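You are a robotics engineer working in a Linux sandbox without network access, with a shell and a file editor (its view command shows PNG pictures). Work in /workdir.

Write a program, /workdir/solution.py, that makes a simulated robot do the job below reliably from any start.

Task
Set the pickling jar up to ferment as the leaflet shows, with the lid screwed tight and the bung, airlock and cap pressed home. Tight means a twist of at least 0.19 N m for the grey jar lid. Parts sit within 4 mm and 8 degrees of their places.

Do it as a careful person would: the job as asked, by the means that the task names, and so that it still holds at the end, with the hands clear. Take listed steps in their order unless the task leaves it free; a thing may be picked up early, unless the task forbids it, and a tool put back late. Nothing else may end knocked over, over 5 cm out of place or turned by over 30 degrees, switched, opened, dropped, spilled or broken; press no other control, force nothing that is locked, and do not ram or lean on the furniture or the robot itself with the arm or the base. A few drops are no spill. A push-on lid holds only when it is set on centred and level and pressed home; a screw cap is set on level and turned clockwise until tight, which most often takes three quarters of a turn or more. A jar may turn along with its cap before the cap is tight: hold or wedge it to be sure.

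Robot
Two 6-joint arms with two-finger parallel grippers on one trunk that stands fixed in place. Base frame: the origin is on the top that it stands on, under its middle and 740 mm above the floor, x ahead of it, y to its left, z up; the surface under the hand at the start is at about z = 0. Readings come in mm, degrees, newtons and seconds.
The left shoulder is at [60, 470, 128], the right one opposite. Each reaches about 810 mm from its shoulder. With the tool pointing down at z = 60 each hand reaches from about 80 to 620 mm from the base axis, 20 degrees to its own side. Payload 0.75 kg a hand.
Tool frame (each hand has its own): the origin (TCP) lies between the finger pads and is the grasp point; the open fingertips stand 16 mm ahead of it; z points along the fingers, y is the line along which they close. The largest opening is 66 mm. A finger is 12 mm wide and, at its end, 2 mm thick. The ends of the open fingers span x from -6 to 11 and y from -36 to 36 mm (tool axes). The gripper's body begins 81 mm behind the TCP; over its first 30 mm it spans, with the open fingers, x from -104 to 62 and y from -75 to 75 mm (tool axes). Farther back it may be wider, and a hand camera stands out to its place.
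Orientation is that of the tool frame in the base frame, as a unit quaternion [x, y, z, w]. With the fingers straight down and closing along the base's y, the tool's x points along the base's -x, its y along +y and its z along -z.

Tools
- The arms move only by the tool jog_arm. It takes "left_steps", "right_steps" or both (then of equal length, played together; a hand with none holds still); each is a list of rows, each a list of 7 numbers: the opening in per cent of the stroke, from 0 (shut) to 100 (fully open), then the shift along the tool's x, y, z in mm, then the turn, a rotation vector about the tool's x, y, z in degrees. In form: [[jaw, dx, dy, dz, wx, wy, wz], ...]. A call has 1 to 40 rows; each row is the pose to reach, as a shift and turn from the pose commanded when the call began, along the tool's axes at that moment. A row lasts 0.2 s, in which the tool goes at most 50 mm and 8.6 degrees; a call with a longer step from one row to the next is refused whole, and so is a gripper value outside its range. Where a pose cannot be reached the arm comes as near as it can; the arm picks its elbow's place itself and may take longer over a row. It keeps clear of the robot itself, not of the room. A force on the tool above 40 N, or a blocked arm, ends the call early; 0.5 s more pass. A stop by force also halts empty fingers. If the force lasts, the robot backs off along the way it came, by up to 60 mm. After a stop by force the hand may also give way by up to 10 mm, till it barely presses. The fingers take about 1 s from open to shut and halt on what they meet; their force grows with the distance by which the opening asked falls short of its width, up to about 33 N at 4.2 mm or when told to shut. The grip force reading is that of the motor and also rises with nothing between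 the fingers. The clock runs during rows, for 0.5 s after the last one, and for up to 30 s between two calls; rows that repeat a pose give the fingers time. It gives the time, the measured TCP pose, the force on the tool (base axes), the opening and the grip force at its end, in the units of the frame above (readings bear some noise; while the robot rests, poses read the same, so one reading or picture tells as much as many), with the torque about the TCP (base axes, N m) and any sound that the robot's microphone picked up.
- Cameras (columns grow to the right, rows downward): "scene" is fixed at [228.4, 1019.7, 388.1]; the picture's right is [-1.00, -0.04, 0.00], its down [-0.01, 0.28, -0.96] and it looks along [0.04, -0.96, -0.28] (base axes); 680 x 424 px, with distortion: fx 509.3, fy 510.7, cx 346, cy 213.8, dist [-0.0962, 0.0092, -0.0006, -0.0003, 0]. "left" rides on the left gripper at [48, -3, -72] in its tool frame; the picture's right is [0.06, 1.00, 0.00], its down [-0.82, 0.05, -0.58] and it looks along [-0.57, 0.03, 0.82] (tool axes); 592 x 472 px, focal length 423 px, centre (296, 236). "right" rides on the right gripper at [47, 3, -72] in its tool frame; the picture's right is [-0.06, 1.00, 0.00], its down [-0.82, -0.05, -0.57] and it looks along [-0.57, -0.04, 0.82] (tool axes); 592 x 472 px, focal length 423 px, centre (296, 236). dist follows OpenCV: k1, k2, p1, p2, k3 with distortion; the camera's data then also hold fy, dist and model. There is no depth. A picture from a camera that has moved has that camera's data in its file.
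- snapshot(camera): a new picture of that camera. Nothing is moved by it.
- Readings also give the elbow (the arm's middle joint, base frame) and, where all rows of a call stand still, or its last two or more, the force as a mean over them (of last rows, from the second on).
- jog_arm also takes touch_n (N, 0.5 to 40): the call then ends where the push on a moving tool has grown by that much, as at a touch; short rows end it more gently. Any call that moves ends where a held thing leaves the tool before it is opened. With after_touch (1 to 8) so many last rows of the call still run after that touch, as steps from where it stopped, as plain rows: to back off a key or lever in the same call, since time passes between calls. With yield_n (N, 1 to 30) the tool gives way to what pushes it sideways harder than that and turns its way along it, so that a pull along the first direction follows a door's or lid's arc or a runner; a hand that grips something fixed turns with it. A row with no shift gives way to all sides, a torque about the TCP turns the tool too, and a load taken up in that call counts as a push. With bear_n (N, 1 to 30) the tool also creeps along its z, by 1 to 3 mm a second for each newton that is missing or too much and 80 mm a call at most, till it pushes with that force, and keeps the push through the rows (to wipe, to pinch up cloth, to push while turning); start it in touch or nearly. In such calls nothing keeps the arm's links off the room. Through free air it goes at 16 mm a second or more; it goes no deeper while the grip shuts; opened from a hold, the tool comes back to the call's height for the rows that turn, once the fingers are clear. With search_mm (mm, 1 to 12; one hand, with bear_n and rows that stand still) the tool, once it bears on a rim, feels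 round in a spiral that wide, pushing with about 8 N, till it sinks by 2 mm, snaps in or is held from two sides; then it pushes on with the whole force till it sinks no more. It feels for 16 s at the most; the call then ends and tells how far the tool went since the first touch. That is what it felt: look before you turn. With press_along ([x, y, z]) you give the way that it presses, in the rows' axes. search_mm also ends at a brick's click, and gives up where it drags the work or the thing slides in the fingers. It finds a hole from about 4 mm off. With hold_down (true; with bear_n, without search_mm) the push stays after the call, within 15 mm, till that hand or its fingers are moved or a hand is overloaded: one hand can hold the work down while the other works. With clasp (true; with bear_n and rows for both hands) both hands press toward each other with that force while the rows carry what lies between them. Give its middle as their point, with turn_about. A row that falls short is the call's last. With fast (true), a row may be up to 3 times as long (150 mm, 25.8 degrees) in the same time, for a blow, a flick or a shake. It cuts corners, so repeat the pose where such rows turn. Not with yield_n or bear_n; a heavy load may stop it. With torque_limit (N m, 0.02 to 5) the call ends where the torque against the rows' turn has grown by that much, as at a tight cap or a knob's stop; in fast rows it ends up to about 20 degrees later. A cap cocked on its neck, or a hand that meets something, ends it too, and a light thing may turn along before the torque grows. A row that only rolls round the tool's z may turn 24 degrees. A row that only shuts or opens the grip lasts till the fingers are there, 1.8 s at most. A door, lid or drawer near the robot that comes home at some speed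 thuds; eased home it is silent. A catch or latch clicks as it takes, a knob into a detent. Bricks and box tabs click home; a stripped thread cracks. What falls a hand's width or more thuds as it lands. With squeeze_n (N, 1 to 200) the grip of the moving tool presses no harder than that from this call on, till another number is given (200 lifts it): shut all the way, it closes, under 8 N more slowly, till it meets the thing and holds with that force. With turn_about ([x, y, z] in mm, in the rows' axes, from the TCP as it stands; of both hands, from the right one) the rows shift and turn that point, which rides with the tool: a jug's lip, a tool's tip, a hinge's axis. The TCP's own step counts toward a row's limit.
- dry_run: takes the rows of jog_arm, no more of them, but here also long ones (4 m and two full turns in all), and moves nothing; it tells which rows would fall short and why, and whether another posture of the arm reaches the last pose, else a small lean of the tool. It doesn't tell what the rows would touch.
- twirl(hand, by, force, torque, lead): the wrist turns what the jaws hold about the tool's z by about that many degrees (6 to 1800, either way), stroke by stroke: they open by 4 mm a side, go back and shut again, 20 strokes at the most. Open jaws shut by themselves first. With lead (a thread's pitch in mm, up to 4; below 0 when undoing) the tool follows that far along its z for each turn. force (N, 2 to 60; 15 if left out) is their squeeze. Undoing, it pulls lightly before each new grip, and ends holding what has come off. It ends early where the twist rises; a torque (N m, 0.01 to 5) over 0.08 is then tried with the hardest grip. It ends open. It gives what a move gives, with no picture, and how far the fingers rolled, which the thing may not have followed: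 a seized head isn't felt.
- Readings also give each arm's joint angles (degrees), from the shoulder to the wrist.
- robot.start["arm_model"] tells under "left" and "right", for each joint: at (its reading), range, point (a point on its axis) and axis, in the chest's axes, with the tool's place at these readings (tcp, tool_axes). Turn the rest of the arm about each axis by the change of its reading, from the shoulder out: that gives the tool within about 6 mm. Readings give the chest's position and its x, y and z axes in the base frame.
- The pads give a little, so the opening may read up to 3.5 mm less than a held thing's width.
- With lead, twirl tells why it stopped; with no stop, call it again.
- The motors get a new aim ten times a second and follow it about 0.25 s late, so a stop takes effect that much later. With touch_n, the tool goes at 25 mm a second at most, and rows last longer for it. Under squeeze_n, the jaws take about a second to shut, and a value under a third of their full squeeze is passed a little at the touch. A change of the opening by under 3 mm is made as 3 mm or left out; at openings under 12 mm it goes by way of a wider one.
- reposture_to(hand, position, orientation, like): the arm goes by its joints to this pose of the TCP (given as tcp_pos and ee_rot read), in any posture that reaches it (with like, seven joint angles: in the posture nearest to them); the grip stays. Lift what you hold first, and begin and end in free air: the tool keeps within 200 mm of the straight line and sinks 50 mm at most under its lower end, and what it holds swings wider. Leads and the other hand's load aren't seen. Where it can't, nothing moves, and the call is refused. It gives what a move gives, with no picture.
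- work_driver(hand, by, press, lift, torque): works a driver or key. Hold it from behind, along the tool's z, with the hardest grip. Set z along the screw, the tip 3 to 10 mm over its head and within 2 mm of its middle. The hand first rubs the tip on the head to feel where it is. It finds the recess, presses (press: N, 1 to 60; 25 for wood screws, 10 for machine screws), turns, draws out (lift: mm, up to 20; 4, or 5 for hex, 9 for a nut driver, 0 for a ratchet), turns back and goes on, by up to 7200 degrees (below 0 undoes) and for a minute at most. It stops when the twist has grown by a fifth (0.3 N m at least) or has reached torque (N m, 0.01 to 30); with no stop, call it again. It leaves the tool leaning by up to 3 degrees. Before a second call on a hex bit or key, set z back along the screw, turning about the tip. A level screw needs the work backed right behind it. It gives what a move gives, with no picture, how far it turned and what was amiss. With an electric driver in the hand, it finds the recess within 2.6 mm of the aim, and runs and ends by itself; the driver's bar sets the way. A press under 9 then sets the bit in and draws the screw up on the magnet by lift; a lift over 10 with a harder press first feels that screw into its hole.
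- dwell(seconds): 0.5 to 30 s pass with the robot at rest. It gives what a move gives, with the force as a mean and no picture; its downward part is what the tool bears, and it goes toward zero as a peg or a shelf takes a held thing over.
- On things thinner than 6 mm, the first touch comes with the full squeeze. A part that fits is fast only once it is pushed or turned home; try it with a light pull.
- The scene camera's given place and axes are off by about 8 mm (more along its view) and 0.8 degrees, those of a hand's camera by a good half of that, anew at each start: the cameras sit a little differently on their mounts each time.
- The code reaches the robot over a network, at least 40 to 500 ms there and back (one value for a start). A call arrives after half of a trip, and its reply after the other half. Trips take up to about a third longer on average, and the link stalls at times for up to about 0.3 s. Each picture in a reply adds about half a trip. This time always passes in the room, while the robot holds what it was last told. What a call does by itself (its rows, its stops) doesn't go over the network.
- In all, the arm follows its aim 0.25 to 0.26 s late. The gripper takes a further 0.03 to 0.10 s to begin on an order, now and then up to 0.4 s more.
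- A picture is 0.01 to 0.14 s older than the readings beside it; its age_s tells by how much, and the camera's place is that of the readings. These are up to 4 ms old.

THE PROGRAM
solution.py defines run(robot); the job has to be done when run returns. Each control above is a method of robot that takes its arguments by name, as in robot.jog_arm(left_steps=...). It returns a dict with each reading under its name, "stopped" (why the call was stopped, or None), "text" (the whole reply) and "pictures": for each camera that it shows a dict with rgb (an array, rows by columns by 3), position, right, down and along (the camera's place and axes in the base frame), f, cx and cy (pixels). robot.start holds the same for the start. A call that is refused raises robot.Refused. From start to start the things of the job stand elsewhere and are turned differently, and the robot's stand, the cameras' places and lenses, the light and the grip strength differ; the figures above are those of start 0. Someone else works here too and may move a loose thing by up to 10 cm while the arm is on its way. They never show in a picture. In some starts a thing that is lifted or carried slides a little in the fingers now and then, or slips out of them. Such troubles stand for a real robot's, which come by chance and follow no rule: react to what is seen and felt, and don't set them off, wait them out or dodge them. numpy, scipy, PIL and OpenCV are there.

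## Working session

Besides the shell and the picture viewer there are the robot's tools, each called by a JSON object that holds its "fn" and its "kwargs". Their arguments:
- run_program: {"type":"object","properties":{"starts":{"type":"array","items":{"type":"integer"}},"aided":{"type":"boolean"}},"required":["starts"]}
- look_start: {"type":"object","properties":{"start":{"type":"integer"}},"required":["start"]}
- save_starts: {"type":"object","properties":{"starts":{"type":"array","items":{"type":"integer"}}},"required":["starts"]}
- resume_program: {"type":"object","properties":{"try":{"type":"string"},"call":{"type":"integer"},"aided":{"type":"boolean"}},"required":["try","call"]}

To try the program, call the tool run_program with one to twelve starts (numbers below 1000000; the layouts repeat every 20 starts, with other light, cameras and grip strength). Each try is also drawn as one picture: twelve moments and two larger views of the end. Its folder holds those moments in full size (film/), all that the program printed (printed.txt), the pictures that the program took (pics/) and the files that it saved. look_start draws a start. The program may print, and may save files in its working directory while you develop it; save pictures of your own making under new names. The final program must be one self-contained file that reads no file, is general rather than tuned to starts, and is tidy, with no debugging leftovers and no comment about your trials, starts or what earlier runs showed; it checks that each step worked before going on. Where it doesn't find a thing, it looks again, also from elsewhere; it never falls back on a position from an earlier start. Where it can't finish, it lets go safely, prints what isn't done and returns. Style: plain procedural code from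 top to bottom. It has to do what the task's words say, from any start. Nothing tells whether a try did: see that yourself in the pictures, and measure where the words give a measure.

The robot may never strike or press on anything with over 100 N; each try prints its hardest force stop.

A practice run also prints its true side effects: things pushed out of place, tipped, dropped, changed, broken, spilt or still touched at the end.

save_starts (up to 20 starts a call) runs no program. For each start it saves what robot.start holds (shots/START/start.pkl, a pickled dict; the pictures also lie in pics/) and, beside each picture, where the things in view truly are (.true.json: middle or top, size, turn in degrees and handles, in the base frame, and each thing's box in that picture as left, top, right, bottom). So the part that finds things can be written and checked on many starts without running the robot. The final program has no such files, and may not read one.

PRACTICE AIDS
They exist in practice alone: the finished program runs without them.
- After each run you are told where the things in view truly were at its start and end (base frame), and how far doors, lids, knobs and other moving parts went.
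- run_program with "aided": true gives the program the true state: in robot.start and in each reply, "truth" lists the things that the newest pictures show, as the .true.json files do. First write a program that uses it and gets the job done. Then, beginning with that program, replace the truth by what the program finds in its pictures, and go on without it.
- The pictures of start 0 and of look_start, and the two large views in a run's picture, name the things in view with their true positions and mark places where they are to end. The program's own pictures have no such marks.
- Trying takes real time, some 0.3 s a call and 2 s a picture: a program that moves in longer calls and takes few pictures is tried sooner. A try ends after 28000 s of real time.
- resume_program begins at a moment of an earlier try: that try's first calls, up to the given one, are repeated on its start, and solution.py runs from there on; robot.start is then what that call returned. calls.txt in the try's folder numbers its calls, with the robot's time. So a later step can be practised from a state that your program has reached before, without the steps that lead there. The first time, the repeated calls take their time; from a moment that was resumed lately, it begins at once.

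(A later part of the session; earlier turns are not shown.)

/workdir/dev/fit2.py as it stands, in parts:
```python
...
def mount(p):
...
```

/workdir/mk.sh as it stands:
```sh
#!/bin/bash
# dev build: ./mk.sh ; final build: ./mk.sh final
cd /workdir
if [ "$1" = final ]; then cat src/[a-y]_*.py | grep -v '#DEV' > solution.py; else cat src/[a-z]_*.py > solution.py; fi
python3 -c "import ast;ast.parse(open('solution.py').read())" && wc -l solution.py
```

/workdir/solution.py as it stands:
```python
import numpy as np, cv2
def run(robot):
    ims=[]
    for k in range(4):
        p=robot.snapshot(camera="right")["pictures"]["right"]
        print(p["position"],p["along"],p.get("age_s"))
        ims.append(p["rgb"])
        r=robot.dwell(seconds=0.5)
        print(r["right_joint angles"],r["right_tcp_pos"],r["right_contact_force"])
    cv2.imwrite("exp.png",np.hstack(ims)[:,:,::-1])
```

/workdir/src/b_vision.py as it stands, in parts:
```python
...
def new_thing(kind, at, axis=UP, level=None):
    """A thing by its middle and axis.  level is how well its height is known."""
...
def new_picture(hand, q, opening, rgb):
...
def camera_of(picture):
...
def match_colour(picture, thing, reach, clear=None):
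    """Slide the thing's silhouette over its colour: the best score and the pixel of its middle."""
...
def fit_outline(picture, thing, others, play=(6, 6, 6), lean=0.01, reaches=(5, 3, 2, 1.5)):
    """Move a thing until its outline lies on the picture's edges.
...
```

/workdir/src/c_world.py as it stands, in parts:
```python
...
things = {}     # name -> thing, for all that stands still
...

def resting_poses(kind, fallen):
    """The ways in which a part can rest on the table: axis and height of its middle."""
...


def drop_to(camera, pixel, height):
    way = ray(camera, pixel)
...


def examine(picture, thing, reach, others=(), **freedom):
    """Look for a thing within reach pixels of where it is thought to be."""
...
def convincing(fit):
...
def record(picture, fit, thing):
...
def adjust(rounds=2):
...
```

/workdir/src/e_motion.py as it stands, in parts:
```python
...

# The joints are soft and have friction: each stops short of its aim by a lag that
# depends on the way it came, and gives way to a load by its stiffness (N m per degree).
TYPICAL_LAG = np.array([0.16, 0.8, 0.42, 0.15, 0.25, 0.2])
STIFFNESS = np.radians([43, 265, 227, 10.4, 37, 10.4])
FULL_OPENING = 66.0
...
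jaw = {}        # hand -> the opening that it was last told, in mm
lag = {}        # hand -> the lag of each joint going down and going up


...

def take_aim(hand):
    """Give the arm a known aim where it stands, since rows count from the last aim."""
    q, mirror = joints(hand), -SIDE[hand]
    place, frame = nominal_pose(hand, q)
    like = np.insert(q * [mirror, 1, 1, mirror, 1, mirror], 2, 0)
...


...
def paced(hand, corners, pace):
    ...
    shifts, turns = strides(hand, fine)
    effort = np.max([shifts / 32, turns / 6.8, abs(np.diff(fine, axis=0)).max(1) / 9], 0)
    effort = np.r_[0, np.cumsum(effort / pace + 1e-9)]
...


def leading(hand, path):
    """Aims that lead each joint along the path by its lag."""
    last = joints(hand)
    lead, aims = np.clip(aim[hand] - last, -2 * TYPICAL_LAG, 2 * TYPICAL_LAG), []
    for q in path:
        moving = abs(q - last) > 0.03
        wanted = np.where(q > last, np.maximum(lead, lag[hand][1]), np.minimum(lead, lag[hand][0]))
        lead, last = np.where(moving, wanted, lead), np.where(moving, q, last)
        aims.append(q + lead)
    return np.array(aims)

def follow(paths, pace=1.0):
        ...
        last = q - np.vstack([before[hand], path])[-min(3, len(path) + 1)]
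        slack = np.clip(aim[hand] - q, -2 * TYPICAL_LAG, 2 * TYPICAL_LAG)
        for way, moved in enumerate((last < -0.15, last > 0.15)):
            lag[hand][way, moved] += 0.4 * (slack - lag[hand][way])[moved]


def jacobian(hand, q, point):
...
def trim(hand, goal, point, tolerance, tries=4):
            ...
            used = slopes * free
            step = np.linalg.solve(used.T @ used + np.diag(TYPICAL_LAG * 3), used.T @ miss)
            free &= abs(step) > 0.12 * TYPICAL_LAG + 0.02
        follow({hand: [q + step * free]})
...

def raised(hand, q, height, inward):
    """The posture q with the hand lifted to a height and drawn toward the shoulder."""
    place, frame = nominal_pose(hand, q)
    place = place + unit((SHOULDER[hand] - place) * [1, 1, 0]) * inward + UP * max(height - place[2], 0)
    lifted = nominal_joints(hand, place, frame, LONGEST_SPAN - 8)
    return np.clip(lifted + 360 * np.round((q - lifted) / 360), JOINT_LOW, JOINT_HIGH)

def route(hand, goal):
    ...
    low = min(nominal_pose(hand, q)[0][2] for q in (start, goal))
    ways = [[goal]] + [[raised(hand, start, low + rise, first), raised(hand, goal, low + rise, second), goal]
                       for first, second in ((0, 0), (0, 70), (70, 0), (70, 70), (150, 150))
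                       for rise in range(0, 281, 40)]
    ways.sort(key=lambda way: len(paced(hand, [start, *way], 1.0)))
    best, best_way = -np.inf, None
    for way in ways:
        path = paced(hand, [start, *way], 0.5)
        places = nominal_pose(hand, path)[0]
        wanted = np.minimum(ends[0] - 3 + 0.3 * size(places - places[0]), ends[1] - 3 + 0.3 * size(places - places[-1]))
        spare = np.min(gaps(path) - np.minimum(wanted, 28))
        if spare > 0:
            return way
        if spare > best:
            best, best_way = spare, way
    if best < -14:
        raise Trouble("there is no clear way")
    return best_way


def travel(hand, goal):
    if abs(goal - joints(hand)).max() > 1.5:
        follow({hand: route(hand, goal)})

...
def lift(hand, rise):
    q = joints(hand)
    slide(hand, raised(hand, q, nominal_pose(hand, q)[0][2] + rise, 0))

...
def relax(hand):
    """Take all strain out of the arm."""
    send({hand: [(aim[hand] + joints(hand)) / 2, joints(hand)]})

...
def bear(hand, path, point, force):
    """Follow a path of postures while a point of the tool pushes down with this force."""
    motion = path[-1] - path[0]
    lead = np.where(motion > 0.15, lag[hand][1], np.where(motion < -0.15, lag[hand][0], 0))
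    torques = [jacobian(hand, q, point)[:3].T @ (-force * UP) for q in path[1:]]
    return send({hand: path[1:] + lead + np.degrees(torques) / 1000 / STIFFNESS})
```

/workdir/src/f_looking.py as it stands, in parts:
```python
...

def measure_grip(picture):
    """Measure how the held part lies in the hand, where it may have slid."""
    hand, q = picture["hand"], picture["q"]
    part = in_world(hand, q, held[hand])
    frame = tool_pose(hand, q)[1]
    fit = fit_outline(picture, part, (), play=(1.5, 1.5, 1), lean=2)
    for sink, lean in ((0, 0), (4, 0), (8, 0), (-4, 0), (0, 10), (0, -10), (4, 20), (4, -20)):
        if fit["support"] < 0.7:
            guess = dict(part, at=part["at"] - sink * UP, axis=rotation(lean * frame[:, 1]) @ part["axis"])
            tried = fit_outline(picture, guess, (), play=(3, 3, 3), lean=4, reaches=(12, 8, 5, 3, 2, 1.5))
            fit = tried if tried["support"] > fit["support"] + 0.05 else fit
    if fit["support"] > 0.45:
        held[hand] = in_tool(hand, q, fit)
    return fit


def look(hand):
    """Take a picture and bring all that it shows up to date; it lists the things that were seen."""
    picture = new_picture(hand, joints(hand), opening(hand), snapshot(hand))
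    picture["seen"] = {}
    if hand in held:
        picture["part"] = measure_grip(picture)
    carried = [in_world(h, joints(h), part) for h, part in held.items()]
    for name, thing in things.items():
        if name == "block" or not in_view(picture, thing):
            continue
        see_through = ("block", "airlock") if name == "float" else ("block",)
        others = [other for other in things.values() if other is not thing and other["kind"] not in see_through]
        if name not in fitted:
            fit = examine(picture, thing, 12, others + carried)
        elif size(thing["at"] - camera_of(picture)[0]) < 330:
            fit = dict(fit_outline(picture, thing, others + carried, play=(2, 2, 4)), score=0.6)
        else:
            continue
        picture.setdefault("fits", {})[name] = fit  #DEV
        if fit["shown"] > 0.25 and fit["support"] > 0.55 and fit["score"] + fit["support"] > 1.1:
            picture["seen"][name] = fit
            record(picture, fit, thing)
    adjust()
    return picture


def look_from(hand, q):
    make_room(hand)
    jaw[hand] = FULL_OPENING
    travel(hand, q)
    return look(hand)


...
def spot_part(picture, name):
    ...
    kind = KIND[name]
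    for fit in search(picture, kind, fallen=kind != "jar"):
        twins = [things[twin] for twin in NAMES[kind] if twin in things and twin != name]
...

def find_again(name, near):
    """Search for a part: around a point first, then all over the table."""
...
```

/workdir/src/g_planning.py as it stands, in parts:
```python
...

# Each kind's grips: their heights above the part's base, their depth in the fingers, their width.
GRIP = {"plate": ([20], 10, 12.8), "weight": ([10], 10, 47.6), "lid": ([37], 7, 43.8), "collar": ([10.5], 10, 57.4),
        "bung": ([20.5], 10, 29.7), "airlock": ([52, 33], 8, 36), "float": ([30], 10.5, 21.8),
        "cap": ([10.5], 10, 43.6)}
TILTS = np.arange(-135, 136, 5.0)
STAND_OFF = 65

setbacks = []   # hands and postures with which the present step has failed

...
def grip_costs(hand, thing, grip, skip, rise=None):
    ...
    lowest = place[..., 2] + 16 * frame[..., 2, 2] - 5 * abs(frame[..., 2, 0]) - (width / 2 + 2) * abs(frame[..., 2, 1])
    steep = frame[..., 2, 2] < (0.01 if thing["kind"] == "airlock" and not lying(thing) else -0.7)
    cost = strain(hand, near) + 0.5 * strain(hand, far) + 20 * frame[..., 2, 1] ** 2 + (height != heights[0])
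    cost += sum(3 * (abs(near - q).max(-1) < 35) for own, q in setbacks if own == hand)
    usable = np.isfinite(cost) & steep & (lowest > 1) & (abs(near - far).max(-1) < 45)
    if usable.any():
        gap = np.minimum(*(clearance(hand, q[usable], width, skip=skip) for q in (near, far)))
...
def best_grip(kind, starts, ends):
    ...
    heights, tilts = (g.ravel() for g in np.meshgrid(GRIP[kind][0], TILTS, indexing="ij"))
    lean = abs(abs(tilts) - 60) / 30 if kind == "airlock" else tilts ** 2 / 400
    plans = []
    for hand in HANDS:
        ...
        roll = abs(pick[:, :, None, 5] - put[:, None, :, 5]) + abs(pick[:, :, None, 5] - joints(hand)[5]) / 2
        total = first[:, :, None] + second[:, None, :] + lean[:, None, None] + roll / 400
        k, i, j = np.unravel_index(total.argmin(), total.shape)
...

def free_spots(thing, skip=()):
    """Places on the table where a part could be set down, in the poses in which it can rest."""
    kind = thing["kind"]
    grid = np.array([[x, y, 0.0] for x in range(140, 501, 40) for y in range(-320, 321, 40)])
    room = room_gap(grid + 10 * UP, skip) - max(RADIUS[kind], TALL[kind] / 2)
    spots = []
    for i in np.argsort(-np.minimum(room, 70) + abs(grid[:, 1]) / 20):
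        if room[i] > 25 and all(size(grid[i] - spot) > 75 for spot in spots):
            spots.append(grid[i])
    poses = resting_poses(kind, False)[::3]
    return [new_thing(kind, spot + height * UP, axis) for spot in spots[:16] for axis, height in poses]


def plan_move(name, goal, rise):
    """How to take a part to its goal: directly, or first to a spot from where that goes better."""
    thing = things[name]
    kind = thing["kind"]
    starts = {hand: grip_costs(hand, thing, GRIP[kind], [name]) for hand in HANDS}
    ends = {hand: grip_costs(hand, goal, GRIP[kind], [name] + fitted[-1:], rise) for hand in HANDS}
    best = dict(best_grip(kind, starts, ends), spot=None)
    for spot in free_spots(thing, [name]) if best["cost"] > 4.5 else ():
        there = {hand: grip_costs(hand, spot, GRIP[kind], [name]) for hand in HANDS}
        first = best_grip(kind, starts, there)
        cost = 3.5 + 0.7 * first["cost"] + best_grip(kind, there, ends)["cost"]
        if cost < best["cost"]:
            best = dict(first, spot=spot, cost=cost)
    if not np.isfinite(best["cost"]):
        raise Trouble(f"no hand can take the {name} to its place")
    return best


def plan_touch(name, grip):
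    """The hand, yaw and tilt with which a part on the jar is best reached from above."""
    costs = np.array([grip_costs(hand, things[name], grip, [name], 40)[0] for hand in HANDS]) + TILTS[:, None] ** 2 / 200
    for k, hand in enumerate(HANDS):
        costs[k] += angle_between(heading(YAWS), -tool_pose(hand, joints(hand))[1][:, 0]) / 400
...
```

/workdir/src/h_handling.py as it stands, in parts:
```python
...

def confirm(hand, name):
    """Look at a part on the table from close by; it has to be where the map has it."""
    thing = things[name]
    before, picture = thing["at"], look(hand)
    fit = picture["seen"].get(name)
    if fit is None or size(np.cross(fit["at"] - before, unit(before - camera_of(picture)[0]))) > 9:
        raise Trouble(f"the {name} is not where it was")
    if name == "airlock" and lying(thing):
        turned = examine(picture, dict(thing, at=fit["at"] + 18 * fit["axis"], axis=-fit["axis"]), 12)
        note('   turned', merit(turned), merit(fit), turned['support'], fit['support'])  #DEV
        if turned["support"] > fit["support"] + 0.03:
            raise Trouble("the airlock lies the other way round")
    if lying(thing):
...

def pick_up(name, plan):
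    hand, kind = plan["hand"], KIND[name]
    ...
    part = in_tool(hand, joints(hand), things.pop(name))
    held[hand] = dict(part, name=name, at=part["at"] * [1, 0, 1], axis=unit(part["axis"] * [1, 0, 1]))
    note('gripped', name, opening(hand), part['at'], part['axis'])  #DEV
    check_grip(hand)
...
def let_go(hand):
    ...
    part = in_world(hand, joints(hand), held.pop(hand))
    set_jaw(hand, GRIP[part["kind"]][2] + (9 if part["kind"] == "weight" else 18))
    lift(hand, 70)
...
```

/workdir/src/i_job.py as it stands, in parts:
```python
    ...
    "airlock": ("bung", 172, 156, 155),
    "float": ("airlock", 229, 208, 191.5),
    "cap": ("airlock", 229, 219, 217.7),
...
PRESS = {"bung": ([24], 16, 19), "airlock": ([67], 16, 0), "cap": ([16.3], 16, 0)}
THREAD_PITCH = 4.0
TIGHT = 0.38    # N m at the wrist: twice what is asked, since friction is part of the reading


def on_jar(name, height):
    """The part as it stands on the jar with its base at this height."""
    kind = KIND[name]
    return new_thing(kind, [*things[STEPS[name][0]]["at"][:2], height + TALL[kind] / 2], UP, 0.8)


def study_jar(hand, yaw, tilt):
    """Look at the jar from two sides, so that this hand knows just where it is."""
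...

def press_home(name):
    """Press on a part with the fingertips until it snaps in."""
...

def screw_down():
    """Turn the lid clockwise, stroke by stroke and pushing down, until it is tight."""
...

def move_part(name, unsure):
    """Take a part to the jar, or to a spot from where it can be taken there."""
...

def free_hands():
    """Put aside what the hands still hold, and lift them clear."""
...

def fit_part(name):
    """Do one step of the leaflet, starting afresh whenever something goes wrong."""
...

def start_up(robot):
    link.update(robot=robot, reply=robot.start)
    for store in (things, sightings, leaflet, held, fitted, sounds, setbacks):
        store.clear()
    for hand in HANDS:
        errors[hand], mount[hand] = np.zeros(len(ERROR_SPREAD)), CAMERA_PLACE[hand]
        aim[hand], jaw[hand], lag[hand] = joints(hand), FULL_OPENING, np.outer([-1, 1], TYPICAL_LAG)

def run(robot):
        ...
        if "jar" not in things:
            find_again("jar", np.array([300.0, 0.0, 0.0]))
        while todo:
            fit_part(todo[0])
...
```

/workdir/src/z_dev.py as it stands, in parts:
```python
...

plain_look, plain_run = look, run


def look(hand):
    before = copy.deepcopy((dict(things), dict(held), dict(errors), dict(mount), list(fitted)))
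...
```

```bash
cd /workdir; cp -r src tmp/src_v2; python3 - <<'E'
import re
def sub(f,a,b,cnt=1):
    s=open(f).read(); assert a in s,(f,a); open(f,'w').write(s.replace(a,b,cnt))
f='src/e_motion.py'
sub(f,'''# The joints are soft and have friction: each stops short of its aim by a lag that
# depends on the way it came, and gives way to a load by its stiffness (N m per degree).
TYPICAL_LAG = np.array([0.16, 0.8, 0.42, 0.15, 0.25, 0.2])
''','''# The joints are soft: each hangs below its aim by the arm's weight, stops short of it by
# its friction, and gives way to a load by its stiffness (N m per degree).
FRICTION = np.array([0.18, 0.35, 0.45, 0.18, 0.25, 0.22])
''')
sub(f,'''lag = {}        # hand -> the lag of each joint going down and going up
''','''drag = {}       # hand -> each joint's lag beyond the usual, going down and going up
''')
sub(f,'''def take_aim(hand):
    """Give the arm a known aim where it stands, since rows count from the last aim."""
    q, mirror = joints(hand), -SIDE[hand]
''','''def sag(q):
    upper, fore = np.sin(np.radians(q[1] + ELBOW_BEND)), np.sin(np.radians(q[1] + q[2]))
    return np.array([0, 1.1 * upper + 0.8 * fore, 0.4 * fore, 0, 0, 0])


def friction(q):
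    return FRICTION + [0, 0.5 * abs(sag(q)[1]), 0, 0, 0, 0]


def lags(hand, q):
    """How far the aims have to lead the joints, their sag apart, to move them down and up."""
    return np.outer([-1, 1], friction(q)) + drag[hand]


def pull(hand):
    """How far the aims lead the joints now, their sag apart."""
    q = joints(hand)
    return np.clip(aim[hand] + sag(q) - q, -2 * friction(q), 2 * friction(q))


def take_aim(hand):
    """Give the arm a known aim that keeps it where it stands, since rows count from the last aim."""
    q, mirror = joints(hand) - sag(joints(hand)), -SIDE[hand]
''')
sub(f,"abs(np.diff(fine, axis=0)).max(1) / 9]","abs(np.diff(fine, axis=0)).max(1) / 8]")
sub(f,'''    last = joints(hand)
    lead, aims = np.clip(aim[hand] - last, -2 * TYPICAL_LAG, 2 * TYPICAL_LAG), []
    for q in path:
        moving = abs(q - last) > 0.03
        wanted = np.where(q > last, np.maximum(lead, lag[hand][1]), np.minimum(lead, lag[hand][0]))
        lead, last = np.where(moving, wanted, lead), np.where(moving, q, last)
        aims.append(q + lead)
''','''    start = last = joints(hand)
    lead, aims = pull(hand), []
    for q in path:
        down, up = lags(hand, q)
        wanted = np.where(q > last, up, down)
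        wanted = np.where((lead / wanted > 1) & (abs(q - start) < 1), lead, wanted)
        moving = abs(q - last) > 0.03
        lead, last = np.where(moving, wanted, np.clip(lead, 1.5 * down, 1.5 * up)), np.where(moving, q, last)
        aims.append(q - sag(q) + lead)
''')
sub(f,'''        slack = np.clip(aim[hand] - q, -2 * TYPICAL_LAG, 2 * TYPICAL_LAG)
        for way, moved in enumerate((last < -0.15, last > 0.15)):
            lag[hand][way, moved] += 0.4 * (slack - lag[hand][way])[moved]
''','''        for way, moved in enumerate((last < -0.15, last > 0.15)):
            drag[hand][way, moved] += 0.3 * (pull(hand) - lags(hand, q)[way])[moved]
        drag[hand] = np.clip(drag[hand], -0.9 * FRICTION, 0.9 * FRICTION)
''')
sub(f,"np.diag(TYPICAL_LAG * 3), used.T @ miss)","np.diag(2.5 * friction(q)), used.T @ miss)")
sub(f,"free &= abs(step) > 0.12 * TYPICAL_LAG + 0.02","free &= abs(step) > 0.1 * friction(q) + 0.02")
sub(f,'''def raised(hand, q, height, inward):
    """The posture q with the hand lifted to a height and drawn toward the shoulder."""
    place, frame = nominal_pose(hand, q)
    place = place + unit((SHOULDER[hand] - place) * [1, 1, 0]) * inward + UP * max(height - place[2], 0)
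    lifted = nominal_joints(hand, place, frame, LONGEST_SPAN - 8)
''','''def raised(hand, q, height, inward=0, aside=0):
    """The posture q with the hand lifted to a height, drawn toward the shoulder and swung aside."""
    place, frame = nominal_pose(hand, q)
    place = place + unit((SHOULDER[hand] - place) * [1, 1, 0]) * inward + UP * max(height - place[2], 0)
    lifted = nominal_joints(hand, place, frame, LONGEST_SPAN - 8) + [aside, 0, 0, 0, 0, 0]
''')
sub(f,'''    ways = [[goal]] + [[raised(hand, start, low + rise, first), raised(hand, goal, low + rise, second), goal]
                       for first, second in ((0, 0), (0, 70), (70, 0), (70, 70), (150, 150))
                       for rise in range(0, 281, 40)]
    ways.sort(key=lambda way: len(paced(hand, [start, *way], 1.0)))
    best, best_way = -np.inf, None
    for way in ways:
        path = paced(hand, [start, *way], 0.5)
        places = nominal_pose(hand, path)[0]
        wanted = np.minimum(ends[0] - 3 + 0.3 * size(places - places[0]), ends[1] - 3 + 0.3 * size(places - places[-1]))
        spare = np.min(gaps(path) - np.minimum(wanted, 28))
        if spare > 0:
            return way
        if spare > best:
            best, best_way = spare, way
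    if best < -14:
        raise Trouble("there is no clear way")
    return best_way
''','''    best, best_way = -np.inf, None
    for aside in (0, 12, -12):
        ways = [[goal]] + [[raised(hand, start, low + rise, first, aside), raised(hand, goal, low + rise, second, aside),
                            goal] for first, second in ((0, 0), (0, 70), (70, 0), (70, 70), (150, 150))
                           for rise in range(0, 281, 40)]
        for way in sorted(ways, key=lambda way: len(paced(hand, [start, *way], 1.0))):
            path = paced(hand, [start, *way], 0.5)
            places, gap = nominal_pose(hand, path)[0], gaps(path)
            wanted = np.min(ends[:, None] - 3 + 0.3 * size(places - places[[0, -1], None]), 0)
            spare = np.min(gap - np.minimum(wanted, 28))
            if spare > 0:
                return way
            if spare > best and gap.min() > min(*ends, 5) - 8:
                best, best_way = spare, way
    if best_way is None:
        raise Trouble("there is no clear way")
    return best_way
''')
sub(f,"raised(hand, q, nominal_pose(hand, q)[0][2] + rise, 0))","raised(hand, q, nominal_pose(hand, q)[0][2] + rise))")
sub(f,'''    send({hand: [(aim[hand] + joints(hand)) / 2, joints(hand)]})''','''    easy = joints(hand) - sag(joints(hand))
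    send({hand: [(aim[hand] + easy) / 2, easy]})''')
sub(f,'''    motion = path[-1] - path[0]
    lead = np.where(motion > 0.15, lag[hand][1], np.where(motion < -0.15, lag[hand][0], 0))
''','''    motion, (down, up) = path[-1] - path[0], lags(hand, path[-1])
    lead = np.where(motion > 0.15, up, np.where(motion < -0.15, down, 0)) - sag(path[-1])
''')
sub('src/i_job.py',"aim[hand], jaw[hand], lag[hand] = joints(hand), FULL_OPENING, np.outer([-1, 1], TYPICAL_LAG)","aim[hand], jaw[hand], drag[hand] = joints(hand), FULL_OPENING, np.zeros((2, 6))")
sub('src/z_dev.py',"lag=lag","lag=drag")
E
```

```text
(no output)
```

```bash
cd /workdir; python3 - <<'E'
import re
def sub(f,a,b,cnt=1):
    s=open(f).read(); assert a in s,(f,a); open(f,'w').write(s.replace(a,b,cnt))
def cut(f,a,b,new):
    s=open(f).read(); i=s.index(a); j=s.index(b,i) if b else len(s); open(f,'w').write(s[:i]+new+s[j:])
f='src/f_looking.py'
cut(f,'def measure_grip','def look_from','''def measure_grip(picture):
    """Measure how the held part lies in the hand, where it may have slid or swung."""
    hand, q = picture["hand"], picture["q"]
    part, frame = in_world(hand, q, held[hand]), tool_pose(hand, q)[1]
    fit = fit_outline(picture, part, (), play=(1.5, 1.5, 1), lean=2)
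    for sink, lean in ((0, 0), (4, 0), (8, 0), (-4, 0), (0, 10), (0, -10), (4, 20), (4, -20)):
        if fit["support"] < 0.7:
            guess = dict(part, at=part["at"] - sink * UP, axis=rotation(lean * frame[:, 1]) @ part["axis"])
            tried = fit_outline(picture, guess, (), play=(3, 3, 3), lean=4, reaches=(12, 8, 5, 3, 2, 1.5))
            fit = tried if tried["support"] > fit["support"] + 0.05 else fit
    if fit["support"] > 0.6:
        # The camera judges distance badly, most of all of the squeezed bung, and parts mostly slide downward.
        part = in_tool(hand, q, fit)
        moved = part["at"] + part["lever"] * part["axis"] - part["pinch"]
        doubt = unit(part["pinch"] - mount[hand]) * (2.5 if part["kind"] == "bung" else 1.0)
        likely = np.eye(3) + 9 * np.outer(frame[2], frame[2])
        accepted = likely @ np.linalg.solve(likely + np.outer(doubt, doubt), moved)
        held[hand] = dict(part, at=part["at"] + accepted - moved)
    return fit


def in_front(thing):
    """All that may hide a thing; the airlock does not hide the float inside it."""
    see_through = ("block", "airlock") if thing["kind"] == "float" else ("block",)
    carried = [in_world(hand, joints(hand), part) for hand, part in held.items()]
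    return [other for other in things.values() if other is not thing and other["kind"] not in see_through] + carried


def take_look(hand):
    """Take a picture and bring all that it shows up to date; it lists the things that were seen."""
    picture = new_picture(hand, joints(hand), opening(hand), snapshot(hand))
    picture["seen"] = {}
    if hand in held:
        measure_grip(picture)
    for name, thing in things.items():
        if name == "block" or not in_view(picture, thing):
            continue
        if name not in fitted:
            fit = examine(picture, thing, 12, in_front(thing))
        elif size(thing["at"] - camera_of(picture)[0]) < 330:
            fit = dict(fit_outline(picture, thing, in_front(thing), play=(2, 2, 4)), score=0.6)
        else:
            continue
        picture.setdefault("fits", {})[name] = fit  #DEV
        if fit["shown"] > 0.25 and fit["support"] > 0.55 and fit["score"] + fit["support"] > 1.1:
            picture["seen"][name] = fit
            record(picture, fit, thing)
    adjust()
    return picture


def look(hand, expected=()):
    """Look, and once more when the arm has come to rest if none of the expected things shows."""
    picture = take_look(hand)
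    if expected and not set(expected) & set(picture["seen"]):
        link["reply"] = call("dwell", seconds=0.7)
        picture = take_look(hand)
    return picture


''')
sub(f,'''def look_from(hand, q):
    make_room(hand)
    jaw[hand] = FULL_OPENING
    travel(hand, q)
    return look(hand)
''','''def look_from(hand, q, expected=()):
    make_room(hand)
    jaw[hand] = FULL_OPENING
    travel(hand, q)
    return look(hand, expected)
''')
cut(f,'def find_again',None,'''def outward(point):
    """The yaw in which the nearer arm reaches out to a point."""
    return bearing(point - SHOULDER["left" if point[1] > 0 else "right"])


def find_again(name, near):
    """Search for a part: around a point first, then all over the table.  Tells whether it was found."""
    near = near * [1, 1, 0]
    views = [best_view(HANDS, near, 400, outward(near) + turn, -10) for turn in (0, 100, -100)]
    views += [(hand, survey_posture(hand, view)) for hand in HANDS for view in SURVEY + SECOND_SURVEY]
    things.pop(name, None)
    for hand, q in views:
        try:
            if spot_part(look_from(hand, q), name):
                note('found', name, things[name]['at'], things[name]['axis'])  #DEV
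                return True
        except Trouble as trouble:
            print(f"{name}: a view is left out, as {trouble}")
    return False


def study_lying(name):
    """Look at a lying part from above, where both its ends show, to tell them apart."""
    thing = things[name]
    yaw = min(bearing(thing["axis"]) + np.array([-90, 90]), key=lambda y: -heading(y) @ heading(outward(thing["at"])))
    picture = look_from(*best_view(HANDS, thing["at"], 190, yaw, -20), [name])
    guesses = [dict(thing, at=thing["at"] + shift * thing["axis"], axis=way * thing["axis"])
               for way, shift in ((1, 0), (-1, 0), (-1, TALL[name] / 4))]
    fits = [examine(picture, guess, 25, in_front(thing)) for guess in guesses]
    note('   lying', [(round(f['score'], 2), round(float(f['support']), 2), round(f['shown'], 1)) for f in fits])  #DEV
    fit = max(fits, key=merit)
    if not convincing(fit):
        raise Trouble(f"the {name} is not where it was")
    things[name] = settle_on_table(fit)
    record(picture, fit, things[name])
''')
f='src/g_planning.py'
cut(f,'# Each kind\'s grips','TILTS =','''# Each kind's grips: their heights above the part's base, their depth in the fingers, their width.
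# Only the airlock can go on the jar by its second grip; the others serve to right a fallen part.
GRIP = {"plate": ([20], 10, 12.8), "weight": ([10], 10, 47.6), "lid": ([37], 7, 43.8), "collar": ([10.5], 10, 57.4),
        "bung": ([20.5, 15], 10, 29.7), "airlock": ([52, 33], 8, 36), "float": ([30, 17], 10.5, 21.8),
        "cap": ([10.5, 7], 10, 43.6)}
''')
sub(f,'''    steep = frame[..., 2, 2] < (0.01 if thing["kind"] == "airlock" and not lying(thing) else -0.7)
    cost = strain(hand, near) + 0.5 * strain(hand, far) + 20 * frame[..., 2, 1] ** 2 + (height != heights[0])
    cost += sum(3 * (abs(near - q).max(-1) < 35) for own, q in setbacks if own == hand)
    usable = np.isfinite(cost) & steep & (lowest > 1) & (abs(near - far).max(-1) < 45)
''','''    slant, airlock = angle_between(frame[..., 2], -UP), thing["kind"] == "airlock"
    allowed = slant < (91 if airlock and not lying(thing) else 56)
    allowed &= (height == heights[0]) | airlock | (rise is None)
    cost = strain(hand, near) + 0.5 * strain(hand, far) + 20 * frame[..., 2, 1] ** 2 + (height != heights[0])
    cost += abs(abs(tilt) - 60) / 60 if airlock else slant ** 2 / 800
    cost += sum(3 * (abs(near - q).max(-1) < 35) for own, q in setbacks if own == hand)
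    usable = np.isfinite(cost) & allowed & (lowest > 1) & (abs(near - far).max(-1) < 45)
''')
sub(f,'''    lean = abs(abs(tilts) - 60) / 30 if kind == "airlock" else tilts ** 2 / 400
''','')
sub(f," + lean[:, None, None] + roll"," + roll")
cut(f,'def free_spots','def plan_touch','''def free_spots(thing, skip=()):
    """Places on the table where a part could be set down: upright or, unless it is so now, lying."""
    kind = thing["kind"]
    grid = np.array([[x, y, 0.0] for x in range(140, 501, 40) for y in range(-320, 321, 40)])
    room = room_gap(grid + 10 * UP, skip) - max(RADIUS[kind], TALL[kind] / 2)
    spots = []
    for i in np.argsort(-np.minimum(room, 70) + abs(grid[:, 1]) / 20):
        if room[i] > 25 and all(size(grid[i] - spot) > 75 for spot in spots):
            spots.append(grid[i])
    poses = [(axis, height) for axis, height in resting_poses(kind, thing["axis"][2] < 0.5, 45) if axis[2] > -0.5]
    return [new_thing(kind, spot + height * UP, axis) for spot in spots[:16] for axis, height in poses]


def plan_move(name, goal, rise):
    """How to take a part to its goal: directly, or first to a spot from where that goes better."""
    thing = things[name]
    kind = thing["kind"]
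    starts = {hand: grip_costs(hand, thing, GRIP[kind], [name]) for hand in HANDS}
    ends = {hand: grip_costs(hand, goal, GRIP[kind], [name] + fitted[-1:], rise) for hand in HANDS}
    best = dict(best_grip(kind, starts, ends), spot=None)
    spots = free_spots(thing, [name]) if best["cost"] > DETOUR + 1 else []
    tables = [{hand: grip_costs(hand, spot, GRIP[kind], [name]) for hand in HANDS} for spot in spots]
    ease = np.array([np.ravel([table[hand][0].min(1) for hand in HANDS]) for table in tables + [ends]])
    hops = np.min(ease[:-1, None] + ease, -1)
    onward = np.minimum(hops[:, -1], np.min(DETOUR + 0.7 * hops[:, :-1] + hops[:, -1], 1, initial=np.inf))
    for spot, table, rest in zip(spots, tables, onward):
        first = best_grip(kind, starts, table)
        if DETOUR + 0.7 * first["cost"] + rest < best["cost"]:
            best = dict(first, spot=spot, cost=DETOUR + 0.7 * first["cost"] + rest)
    if not np.isfinite(best["cost"]):
        raise Trouble(f"no hand can take the {name} to its place")
    return best


''')
sub(f,"STAND_OFF = 65\n","STAND_OFF = 65\nDETOUR = 3.5    # what it costs to set a part down on its way\n")
sub(f,"TILTS[:, None] ** 2 / 200","TILTS[:, None] ** 2 / 250")
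f='src/c_world.py'
cut(f,'def resting_poses','def drop_to','''def resting_poses(kind, fallen, step=15):
    """The ways in which a part can rest on the table: axis and height of its middle."""
    on_side = [(heading(yaw), RADIUS[kind]) for yaw in range(0, 360, step)]
    upright, inverted = [(UP, TALL[kind] / 2)], [(-UP, TALL[kind] / 2)]
    if kind == "airlock":
        return on_side + (inverted if fallen else [])
    if not fallen or kind in ("jar", "plate", "lid"):
        return upright
    return upright + on_side + (inverted if kind not in ("weight", "collar") else [])


''')
sub('src/f_looking.py','fallen=kind != "jar"','fallen=True')
f='src/h_handling.py'
cut(f,'def confirm','def pick_up','''def confirm(hand, name):
    """Look at a part on the table from close by; it has to be where the map has it."""
    thing = things[name]
    before, picture = thing["at"], look(hand, [name])
    fit = picture["seen"].get(name)
    if fit is None or size(np.cross(fit["at"] - before, unit(before - camera_of(picture)[0]))) > 9:
        raise Trouble(f"the {name} is not where it was")
    if lying(thing):
        thing["axis"] = unit(fit["axis"] * [1, 1, 0])


''')
sub(f,'''    held[hand] = dict(part, name=name, at=part["at"] * [1, 0, 1], axis=unit(part["axis"] * [1, 0, 1]))
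''','''    at, axis, lever = part["at"] * [1, 0, 1], unit(part["axis"] * [1, 0, 1]), plan["height"] - TALL[kind] / 2
    held[hand] = dict(part, name=name, at=at, axis=axis, lever=lever, pinch=at + lever * axis)
''')
sub('src/z_dev.py','''plain_look, plain_run = look, run


def look(hand):''','''plain_look, plain_run, plain_grip = take_look, run, measure_grip


def measure_grip(picture):
    picture['part'] = plain_grip(picture)


def take_look(hand):''')
sub('src/f_looking.py','''        held[hand] = dict(part, at=part["at"] + accepted - moved)
    return fit
''','''        held[hand] = dict(part, at=part["at"] + accepted - moved)
    return fit  #DEV
''')
E
```

```text
(no output)
```

```bash
cd /workdir; python3 - <<'E'
def sub(f,a,b,cnt=1):
    s=open(f).read(); assert a in s,(f,a); open(f,'w').write(s.replace(a,b,cnt))
def cut(f,a,b,new):
    s=open(f).read(); i=s.index(a); j=s.index(b,i) if b else len(s); open(f,'w').write(s[:i]+new+s[j:])
f='src/f_looking.py'
sub(f,'''            fit = dict(fit_outline(picture, thing, in_front(thing), play=(2, 2, 4)), score=0.6)
''','''            fit = dict(fit_outline(picture, thing, in_front(thing), play=(2, 2, 4)), score=0.6)
            if name == fitted[-1] and fit["support"] < 0.6:
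                wide = fit_outline(picture, thing, in_front(thing), play=(4, 4, 4), reaches=(14, 9, 5, 3, 2, 1.5))
                fit = dict(wide, score=0.6) if wide["support"] > 0.7 else fit
''')
sub(f,'''    things.pop(name, None)
    for hand, q in views:''','''    for hand, q in views:''')
f='src/h_handling.py'
sub(f,'''(9 if part["kind"] == "weight" else 18))''','''{"weight": 9, "float": 5}.get(part["kind"], 18))''')
f='src/i_job.py'
sub(f,'"float": ("airlock", 229, 208, 191.5)','"float": ("airlock", 229, 214, 191.5)')
cut(f,'THREAD_PITCH =','def on_jar','''THREAD_PITCH = 4.0
THREAD_TURN = 360 * (STEPS["lid"][2] - STEPS["lid"][3]) / THREAD_PITCH
TIGHT = 0.42    # N m at the wrist: about twice what is asked, since friction is part of the reading

# Where to try a part's entry, in mm ahead of and beside its place as the camera looks.
NUDGES = [(0, 0), (0, 0), (-2.5, 0), (2.5, 0), (0, 2), (0, -2), (-5, 0), (5, 0)]

thread = {}     # how far the lid has been turned


''')
cut(f,'def study_jar','def press_home','''def locate_jar():
    """Find the jar afresh, and centre all that is fitted on it."""
    def carry_along():
        for name in fitted:
            things[name] = dict(things[name], at=np.r_[things["jar"]["at"][:2], things[name]["at"][2]])

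    if not find_again("jar", things["jar"]["at"] if "jar" in things else np.array([300.0, 0.0, 0.0])):
        raise Trouble("the jar is nowhere to be seen")
    foot = base_of(things["jar"])
    for turn in (55, -55):
        carry_along()
        look_from(*best_view(HANDS, foot, 330, outward(foot) + turn, 10), ["jar"])
    carry_along()


def study_jar(hand, yaw, tilt):
    """Look at the jar from two sides, so that this hand knows just where it is."""
    target, distance = (things[fitted[-1]]["at"], 190) if "lid" in fitted else (things["jar"]["at"] - 35 * UP, 290)
    seen, stack = set(), {"jar", *fitted}
    for turn in (55, -55):
        seen |= set(look_from(*best_view([hand], target, distance, yaw + turn, tilt), stack)["seen"])
    if not seen & stack:
        locate_jar()
        raise Trouble("the jar was not where it had been")


def put_on_jar(name, plan):
    """Bring the held part into its place."""
    hand, frame = plan["hand"], tool_frame(plan["put"], plan["tilt"])
    _, entry, release, end = STEPS[name]
    nudge, seen, stack = np.zeros(3), set(), {"jar", *fitted}

    def posture(height):
        return holding_posture(hand, base_of(on_jar(name, height)) + nudge, UP, frame)

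    travel(hand, posture(entry + 25))
    for ahead, beside in NUDGES:
        nudge = spin(2, plan["put"]) @ [ahead, beside, 0]
        check_grip(hand)
        seen |= set(look(hand)["seen"])
        slide(hand, posture(entry + 6), 0.3)
        check_grip(hand)
        seen |= set(look(hand)["seen"])
        if not seen & stack and "jar" not in look(OTHER[hand], ["jar"])["seen"]:
            raise Trouble("the jar is not in sight")
        trim(hand, posture(entry + 5), base_of(held[hand]), (0.6, 2.5, 0.8))
        state(hand, 'after trim')  #DEV
        seat = [release] if name in DROPPED_IN else [release + 2, release - 0.5, release - 2.5]
        lower(hand, posture, [entry - 4, *seat])
        check_grip(hand)
        state(hand, 'down')  #DEV
        if base_of(in_world(hand, joints(hand), held[hand]))[2] < release + 4.5:
            break
        slide(hand, posture(entry + 14), 0.3)
    else:
        raise Trouble(f"the {name} does not go in")
    let_go(hand)
    things[name] = on_jar(name, end if name in DROPPED_IN else release)
    fitted.append(name)


def seated(name, hand=None):
    """Whether the topmost part sits where it should: as this hand sees it now, or else from elsewhere."""
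    part = things[name]
    for turn in ([None] if hand else []) + [60, -60, 0]:
        if turn is None:
            picture = look(hand)
        else:
            picture = look_from(*best_view(HANDS, part["at"], 180, outward(part["at"]) + turn, -20), fitted)
        fit = picture["seen"].get(name)
        if fit and size((fit["at"] - things[STEPS[name][0]]["at"])[:2]) < 4.5 and abs(fit["at"][2] - part["level"][0]) < 5:
            colour = SHAPES[part["kind"]][0]
            share = match_colour(picture, fit, 2, unobstructed(picture, fit, in_front(part)))[0]
            note('   seated', name, share, fit['support'], fit['at'] - part['at'])  #DEV
            if colour in ("pale", "grey", "clear") or share > 0.2:
                return True
    return False


def check_seated(name, hand):
    if not seated(name, hand):
        raise Trouble(f"the {name} is not seen in its place")


''')
cut(f,'def screw_down','def move_part','''def turn_lid(hand, tilt, yaw, last):
    """Turn the gripped lid clockwise from one yaw toward another, pushing down and following where it goes.

    Tells the yaw that it has come to, and whether the lid is tight.
    """
    _, depth, width = GRIP["lid"]
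    centre, twist, strained = np.array([0, 0, depth]), 0.0, 0.0
    while yaw > last and abs(opening(hand) - width) < 5:
        step = min(4 if twist > 0.16 else 8 if abs(tilt) > 10 else 16, yaw - last)
        place, frame = tool_pose(hand, joints(hand))
        turns = np.linspace(0, step, 3)
        frames = tool_frame(yaw - turns, tilt)
        places = place + frame @ centre - frames @ centre - np.outer(turns / 360 * THREAD_PITCH, UP)
        force = 10 + 25 * max(twist, 0) + max(thread["turned"] - THREAD_TURN - 50, 0) / 8
        if bear(hand, joints_for(hand, places, frames), centre, min(force, 26)):
            break
        twist = link["reply"][hand + "_ft_torque"][2]
        yaw, strained = yaw - step, strained + step if twist > 0.7 * TIGHT else 0
        thread["turned"] += step
        note('    turn', thread['turned'], 'twist', twist, 'at', place + frame @ centre - things['lid']['at'], link['reply'][hand + '_contact_force'], sounds[-1])  #DEV
        if twist > 1.5 * TIGHT or thread["turned"] > 0.75 * THREAD_TURN and (twist > TIGHT or strained > 40):
            return yaw, True
    return yaw, False


def screw_down():
    """Screw the lid down, stroke by stroke, until it is tight."""
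    (height,), depth, _ = GRIP["lid"]
    hand, tilt, first, last = plan_strokes()
    note('screw', hand, tilt, first, last)  #DEV

    def posture(yaw, above=0):
        return joints_for(hand, *grip_pose(things["lid"], height + above, depth, yaw, tilt))

    def hover():
        return raised(hand, posture(first), nominal_pose(hand, posture(first, 45))[0][2])

    make_room(hand)
    travel(hand, hover())
    check_seated("lid", hand)
    travel(hand, hover())
    for _ in range(int(2 * THREAD_TURN / (first - last)) + 2):
        slide(hand, posture(first), 0.4)
        if "lid" not in look(hand, ["lid"])["seen"]:
            raise Trouble("the lid is not between the fingers")
        trim(hand, posture(first), np.array([0, 0, depth]), (0.7, 1.5, 0.7))
        set_jaw(hand, 0, squeeze_n=200)
        yaw, tight = turn_lid(hand, tilt, first, last)
        relax(hand)
        set_jaw(hand, FULL_OPENING)
        sunk = min(thread["turned"], THREAD_TURN) / 360 * THREAD_PITCH
        things["lid"] = new_thing("lid", np.r_[things["lid"]["at"][:2], on_jar("lid", STEPS["lid"][2] - sunk)["at"][2]], UP, 0.8)
        if tight:
            lift(hand, 70)
            thread["tight"] = True
            return check_seated("lid", hand)
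        follow({hand: posture(np.linspace(yaw, first, 30), 5)})
    raise Trouble("the lid does not get tight")


''')
cut(f,'def move_part','def free_hands','''def move_part(name):
    """Take a part to the jar, or to a spot from where it can be taken there."""
    _, entry, release, _ = STEPS[name]
    if lying(things[name]):
        study_lying(name)
    plan = plan_move(name, on_jar(name, release), entry - release + 25)
    note('plan', name, *(v if k != 'spot' or v is None else (v['at'], v['axis']) for k, v in plan.items()))  #DEV
    hand, spot = plan["hand"], plan["spot"]
    if spot:
        pick_up(name, plan)
        return set_down(hand, spot, grip_pose(spot, 0, 0, plan["put"], plan["tilt"])[1])
    if name in HIDE_THE_JAR or abs(plan["tilt"]) > 35:
        study_jar(hand, plan["put"], plan["tilt"])
    pick_up(name, plan)
    sounds.clear()
    if name == "lid":
        thread.update(turned=0, tight=False)
    put_on_jar(name, plan)
    if name != "lid" and name not in PRESS:
        check_seated(name, hand)


''')
cut(f,'def fit_part','def start_up','''def found_on_jar(name):
    """Whether a part that has gone out of sight sits in its place after all."""
    locate_jar()
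    if name not in fitted:
        things[name] = on_jar(name, STEPS[name][3 if name in DROPPED_IN else 2])
        fitted.append(name)
    if not seated(name):
        del things[fitted.pop()]
    return name in fitted


def track_down(name, near):
    """Find out where a part is: first where it was lost, then everywhere."""
    if name not in fitted:
        things.pop(name, None)
    over_jar = name in fitted or near[2] > 100 and size((near - things["jar"]["at"])[:2]) < 130
    return over_jar and found_on_jar(name) or find_again(name, near) or found_on_jar(name)


def fit_part(name):
    """Do one step of the leaflet, taking stock and starting afresh whenever something goes wrong."""
    setbacks.clear()
    near, misses = None if name in things else base_of(things["jar"]), 0
    for _ in range(12):
        try:
            if near is not None:
                free_hands()
                if not track_down(name, near):
                    misses += 1
                    if misses == 2:
                        break
                    raise Trouble(f"the {name} is nowhere to be seen")
                near = None
            if name not in fitted:
                move_part(name)
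            if name == "lid" and name in fitted and not thread["tight"]:
                screw_down()
            if name in PRESS and name in fitted:
                press_home(name)
            if name in fitted:
                return
        except Trouble as trouble:
            print(f"{name}: {trouble}")
            note('TROUBLE', trouble)  #DEV
            hand = max(HANDS, key=lambda h: size(joints(h) - rest_posture(h)))
            setbacks.append((hand, joints(hand)))
            if near is None:
                near = things[name]["at"] if name in things else tool_pose(hand, joints(hand))[0]
    raise Trouble(f"the {name} could not be fitted")


''')
sub(f,'''        store.clear()
''','''        store.clear()
    thread.update(turned=0, tight=False)
''')
sub(f,'''            find_again("jar", np.array([300.0, 0.0, 0.0]))
        while''','''            locate_jar()
        while''')
E
sed -n '/^def press_home/,/^def turn_lid/p' src/i_job.py | head -5; ./mk.sh; ls tmp/world* | wc -l; python3 dev/t_plan.py 20 22 26 27 34
```

```text
def press_home(name):
    """Press on a part with the fingertips until it snaps in."""
    (height,), depth, width = PRESS[name]
    hand, yaw, tilt = plan_touch(name, PRESS[name])
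    tip = np.array([4.5 * np.clip(tilt / 10, -1, 1), 0, depth])
1902 solution.py
20
20 rest0.2 pla:l10(0.5) fir:l5(0.7) sec:l5(0.5) lid:r15(0.7) [r0 336] col:l10(0.6) bun:r0(0.1) [r0] air:l-100(5.9)> air:l50(1.4) [r0] flo:r20(1.2) cap:r0(0.0) [r0] 7s
22 rest0.1 pla:l5(0.3) fir:l5(0.6) sec:l5(0.4) lid:r20(1.3) [l0 336] col:l10(0.5) bun:r10(0.8) [l10] air:l65(4.1) [l15] flo:l20(1.7) cap:l15(1.4) [l15] 2s
26 rest0.2 pla:l0(6.4)> pla:r30(3.0) fir:l0(9.3)> fir:r25(5.9) sec:r35(8.6) lid:r30(3.9) [r35 88] col:r30(3.2) bun:r35(5.0) [r35] air:r-55(1.9) [r40] flo:r45(6.5) cap:r40(5.9) [r40] 11s
27 rest0.1 pla:l10(0.6) fir:l5(1.1) sec:l10(0.7) lid:r0(0.0) [r0 336] col:l10(0.9) bun:r0(0.1) [r0] air:l110(7.4)> air:l-45(1.4) [r5] flo:r10(0.4) cap:r10(0.4) [r5] 7s
34 rest0.2 pla:l0(0.0) fir:l0(0.0) sec:l0(0.0) lid:l25(2.2) [l0 336] col:l0(0.1) bun:l5(0.4) [l0] air:r-105v(9.8)> air:r50(1.2) [l0] flo:r0(3.6)> flo:l5(0.2) cap:l10(0.3) [l5] 9s
```

```bash
cd /workdir && ./mk.sh && wc -l solution.py src/*.py && ls runs | tail -20
```

```text
1902 solution.py
  1902 solution.py
   172 src/a_geometry.py
   299 src/b_vision.py
   204 src/c_world.py
    93 src/d_clearance.py
   276 src/e_motion.py
   202 src/f_looking.py
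   133 src/g_planning.py
    97 src/h_handling.py
   334 src/i_job.py
    92 src/z_dev.py
  3804 total
008_start30
008_start31
008_start32
008_start33
008_start34
008_start35
008_start36
008_start37
008_start38
008_start39
009_start23
009_start30
009_start31
009_start38
013_start40
013_start42
013_start46
013_start47
013_start54
014_start46
```

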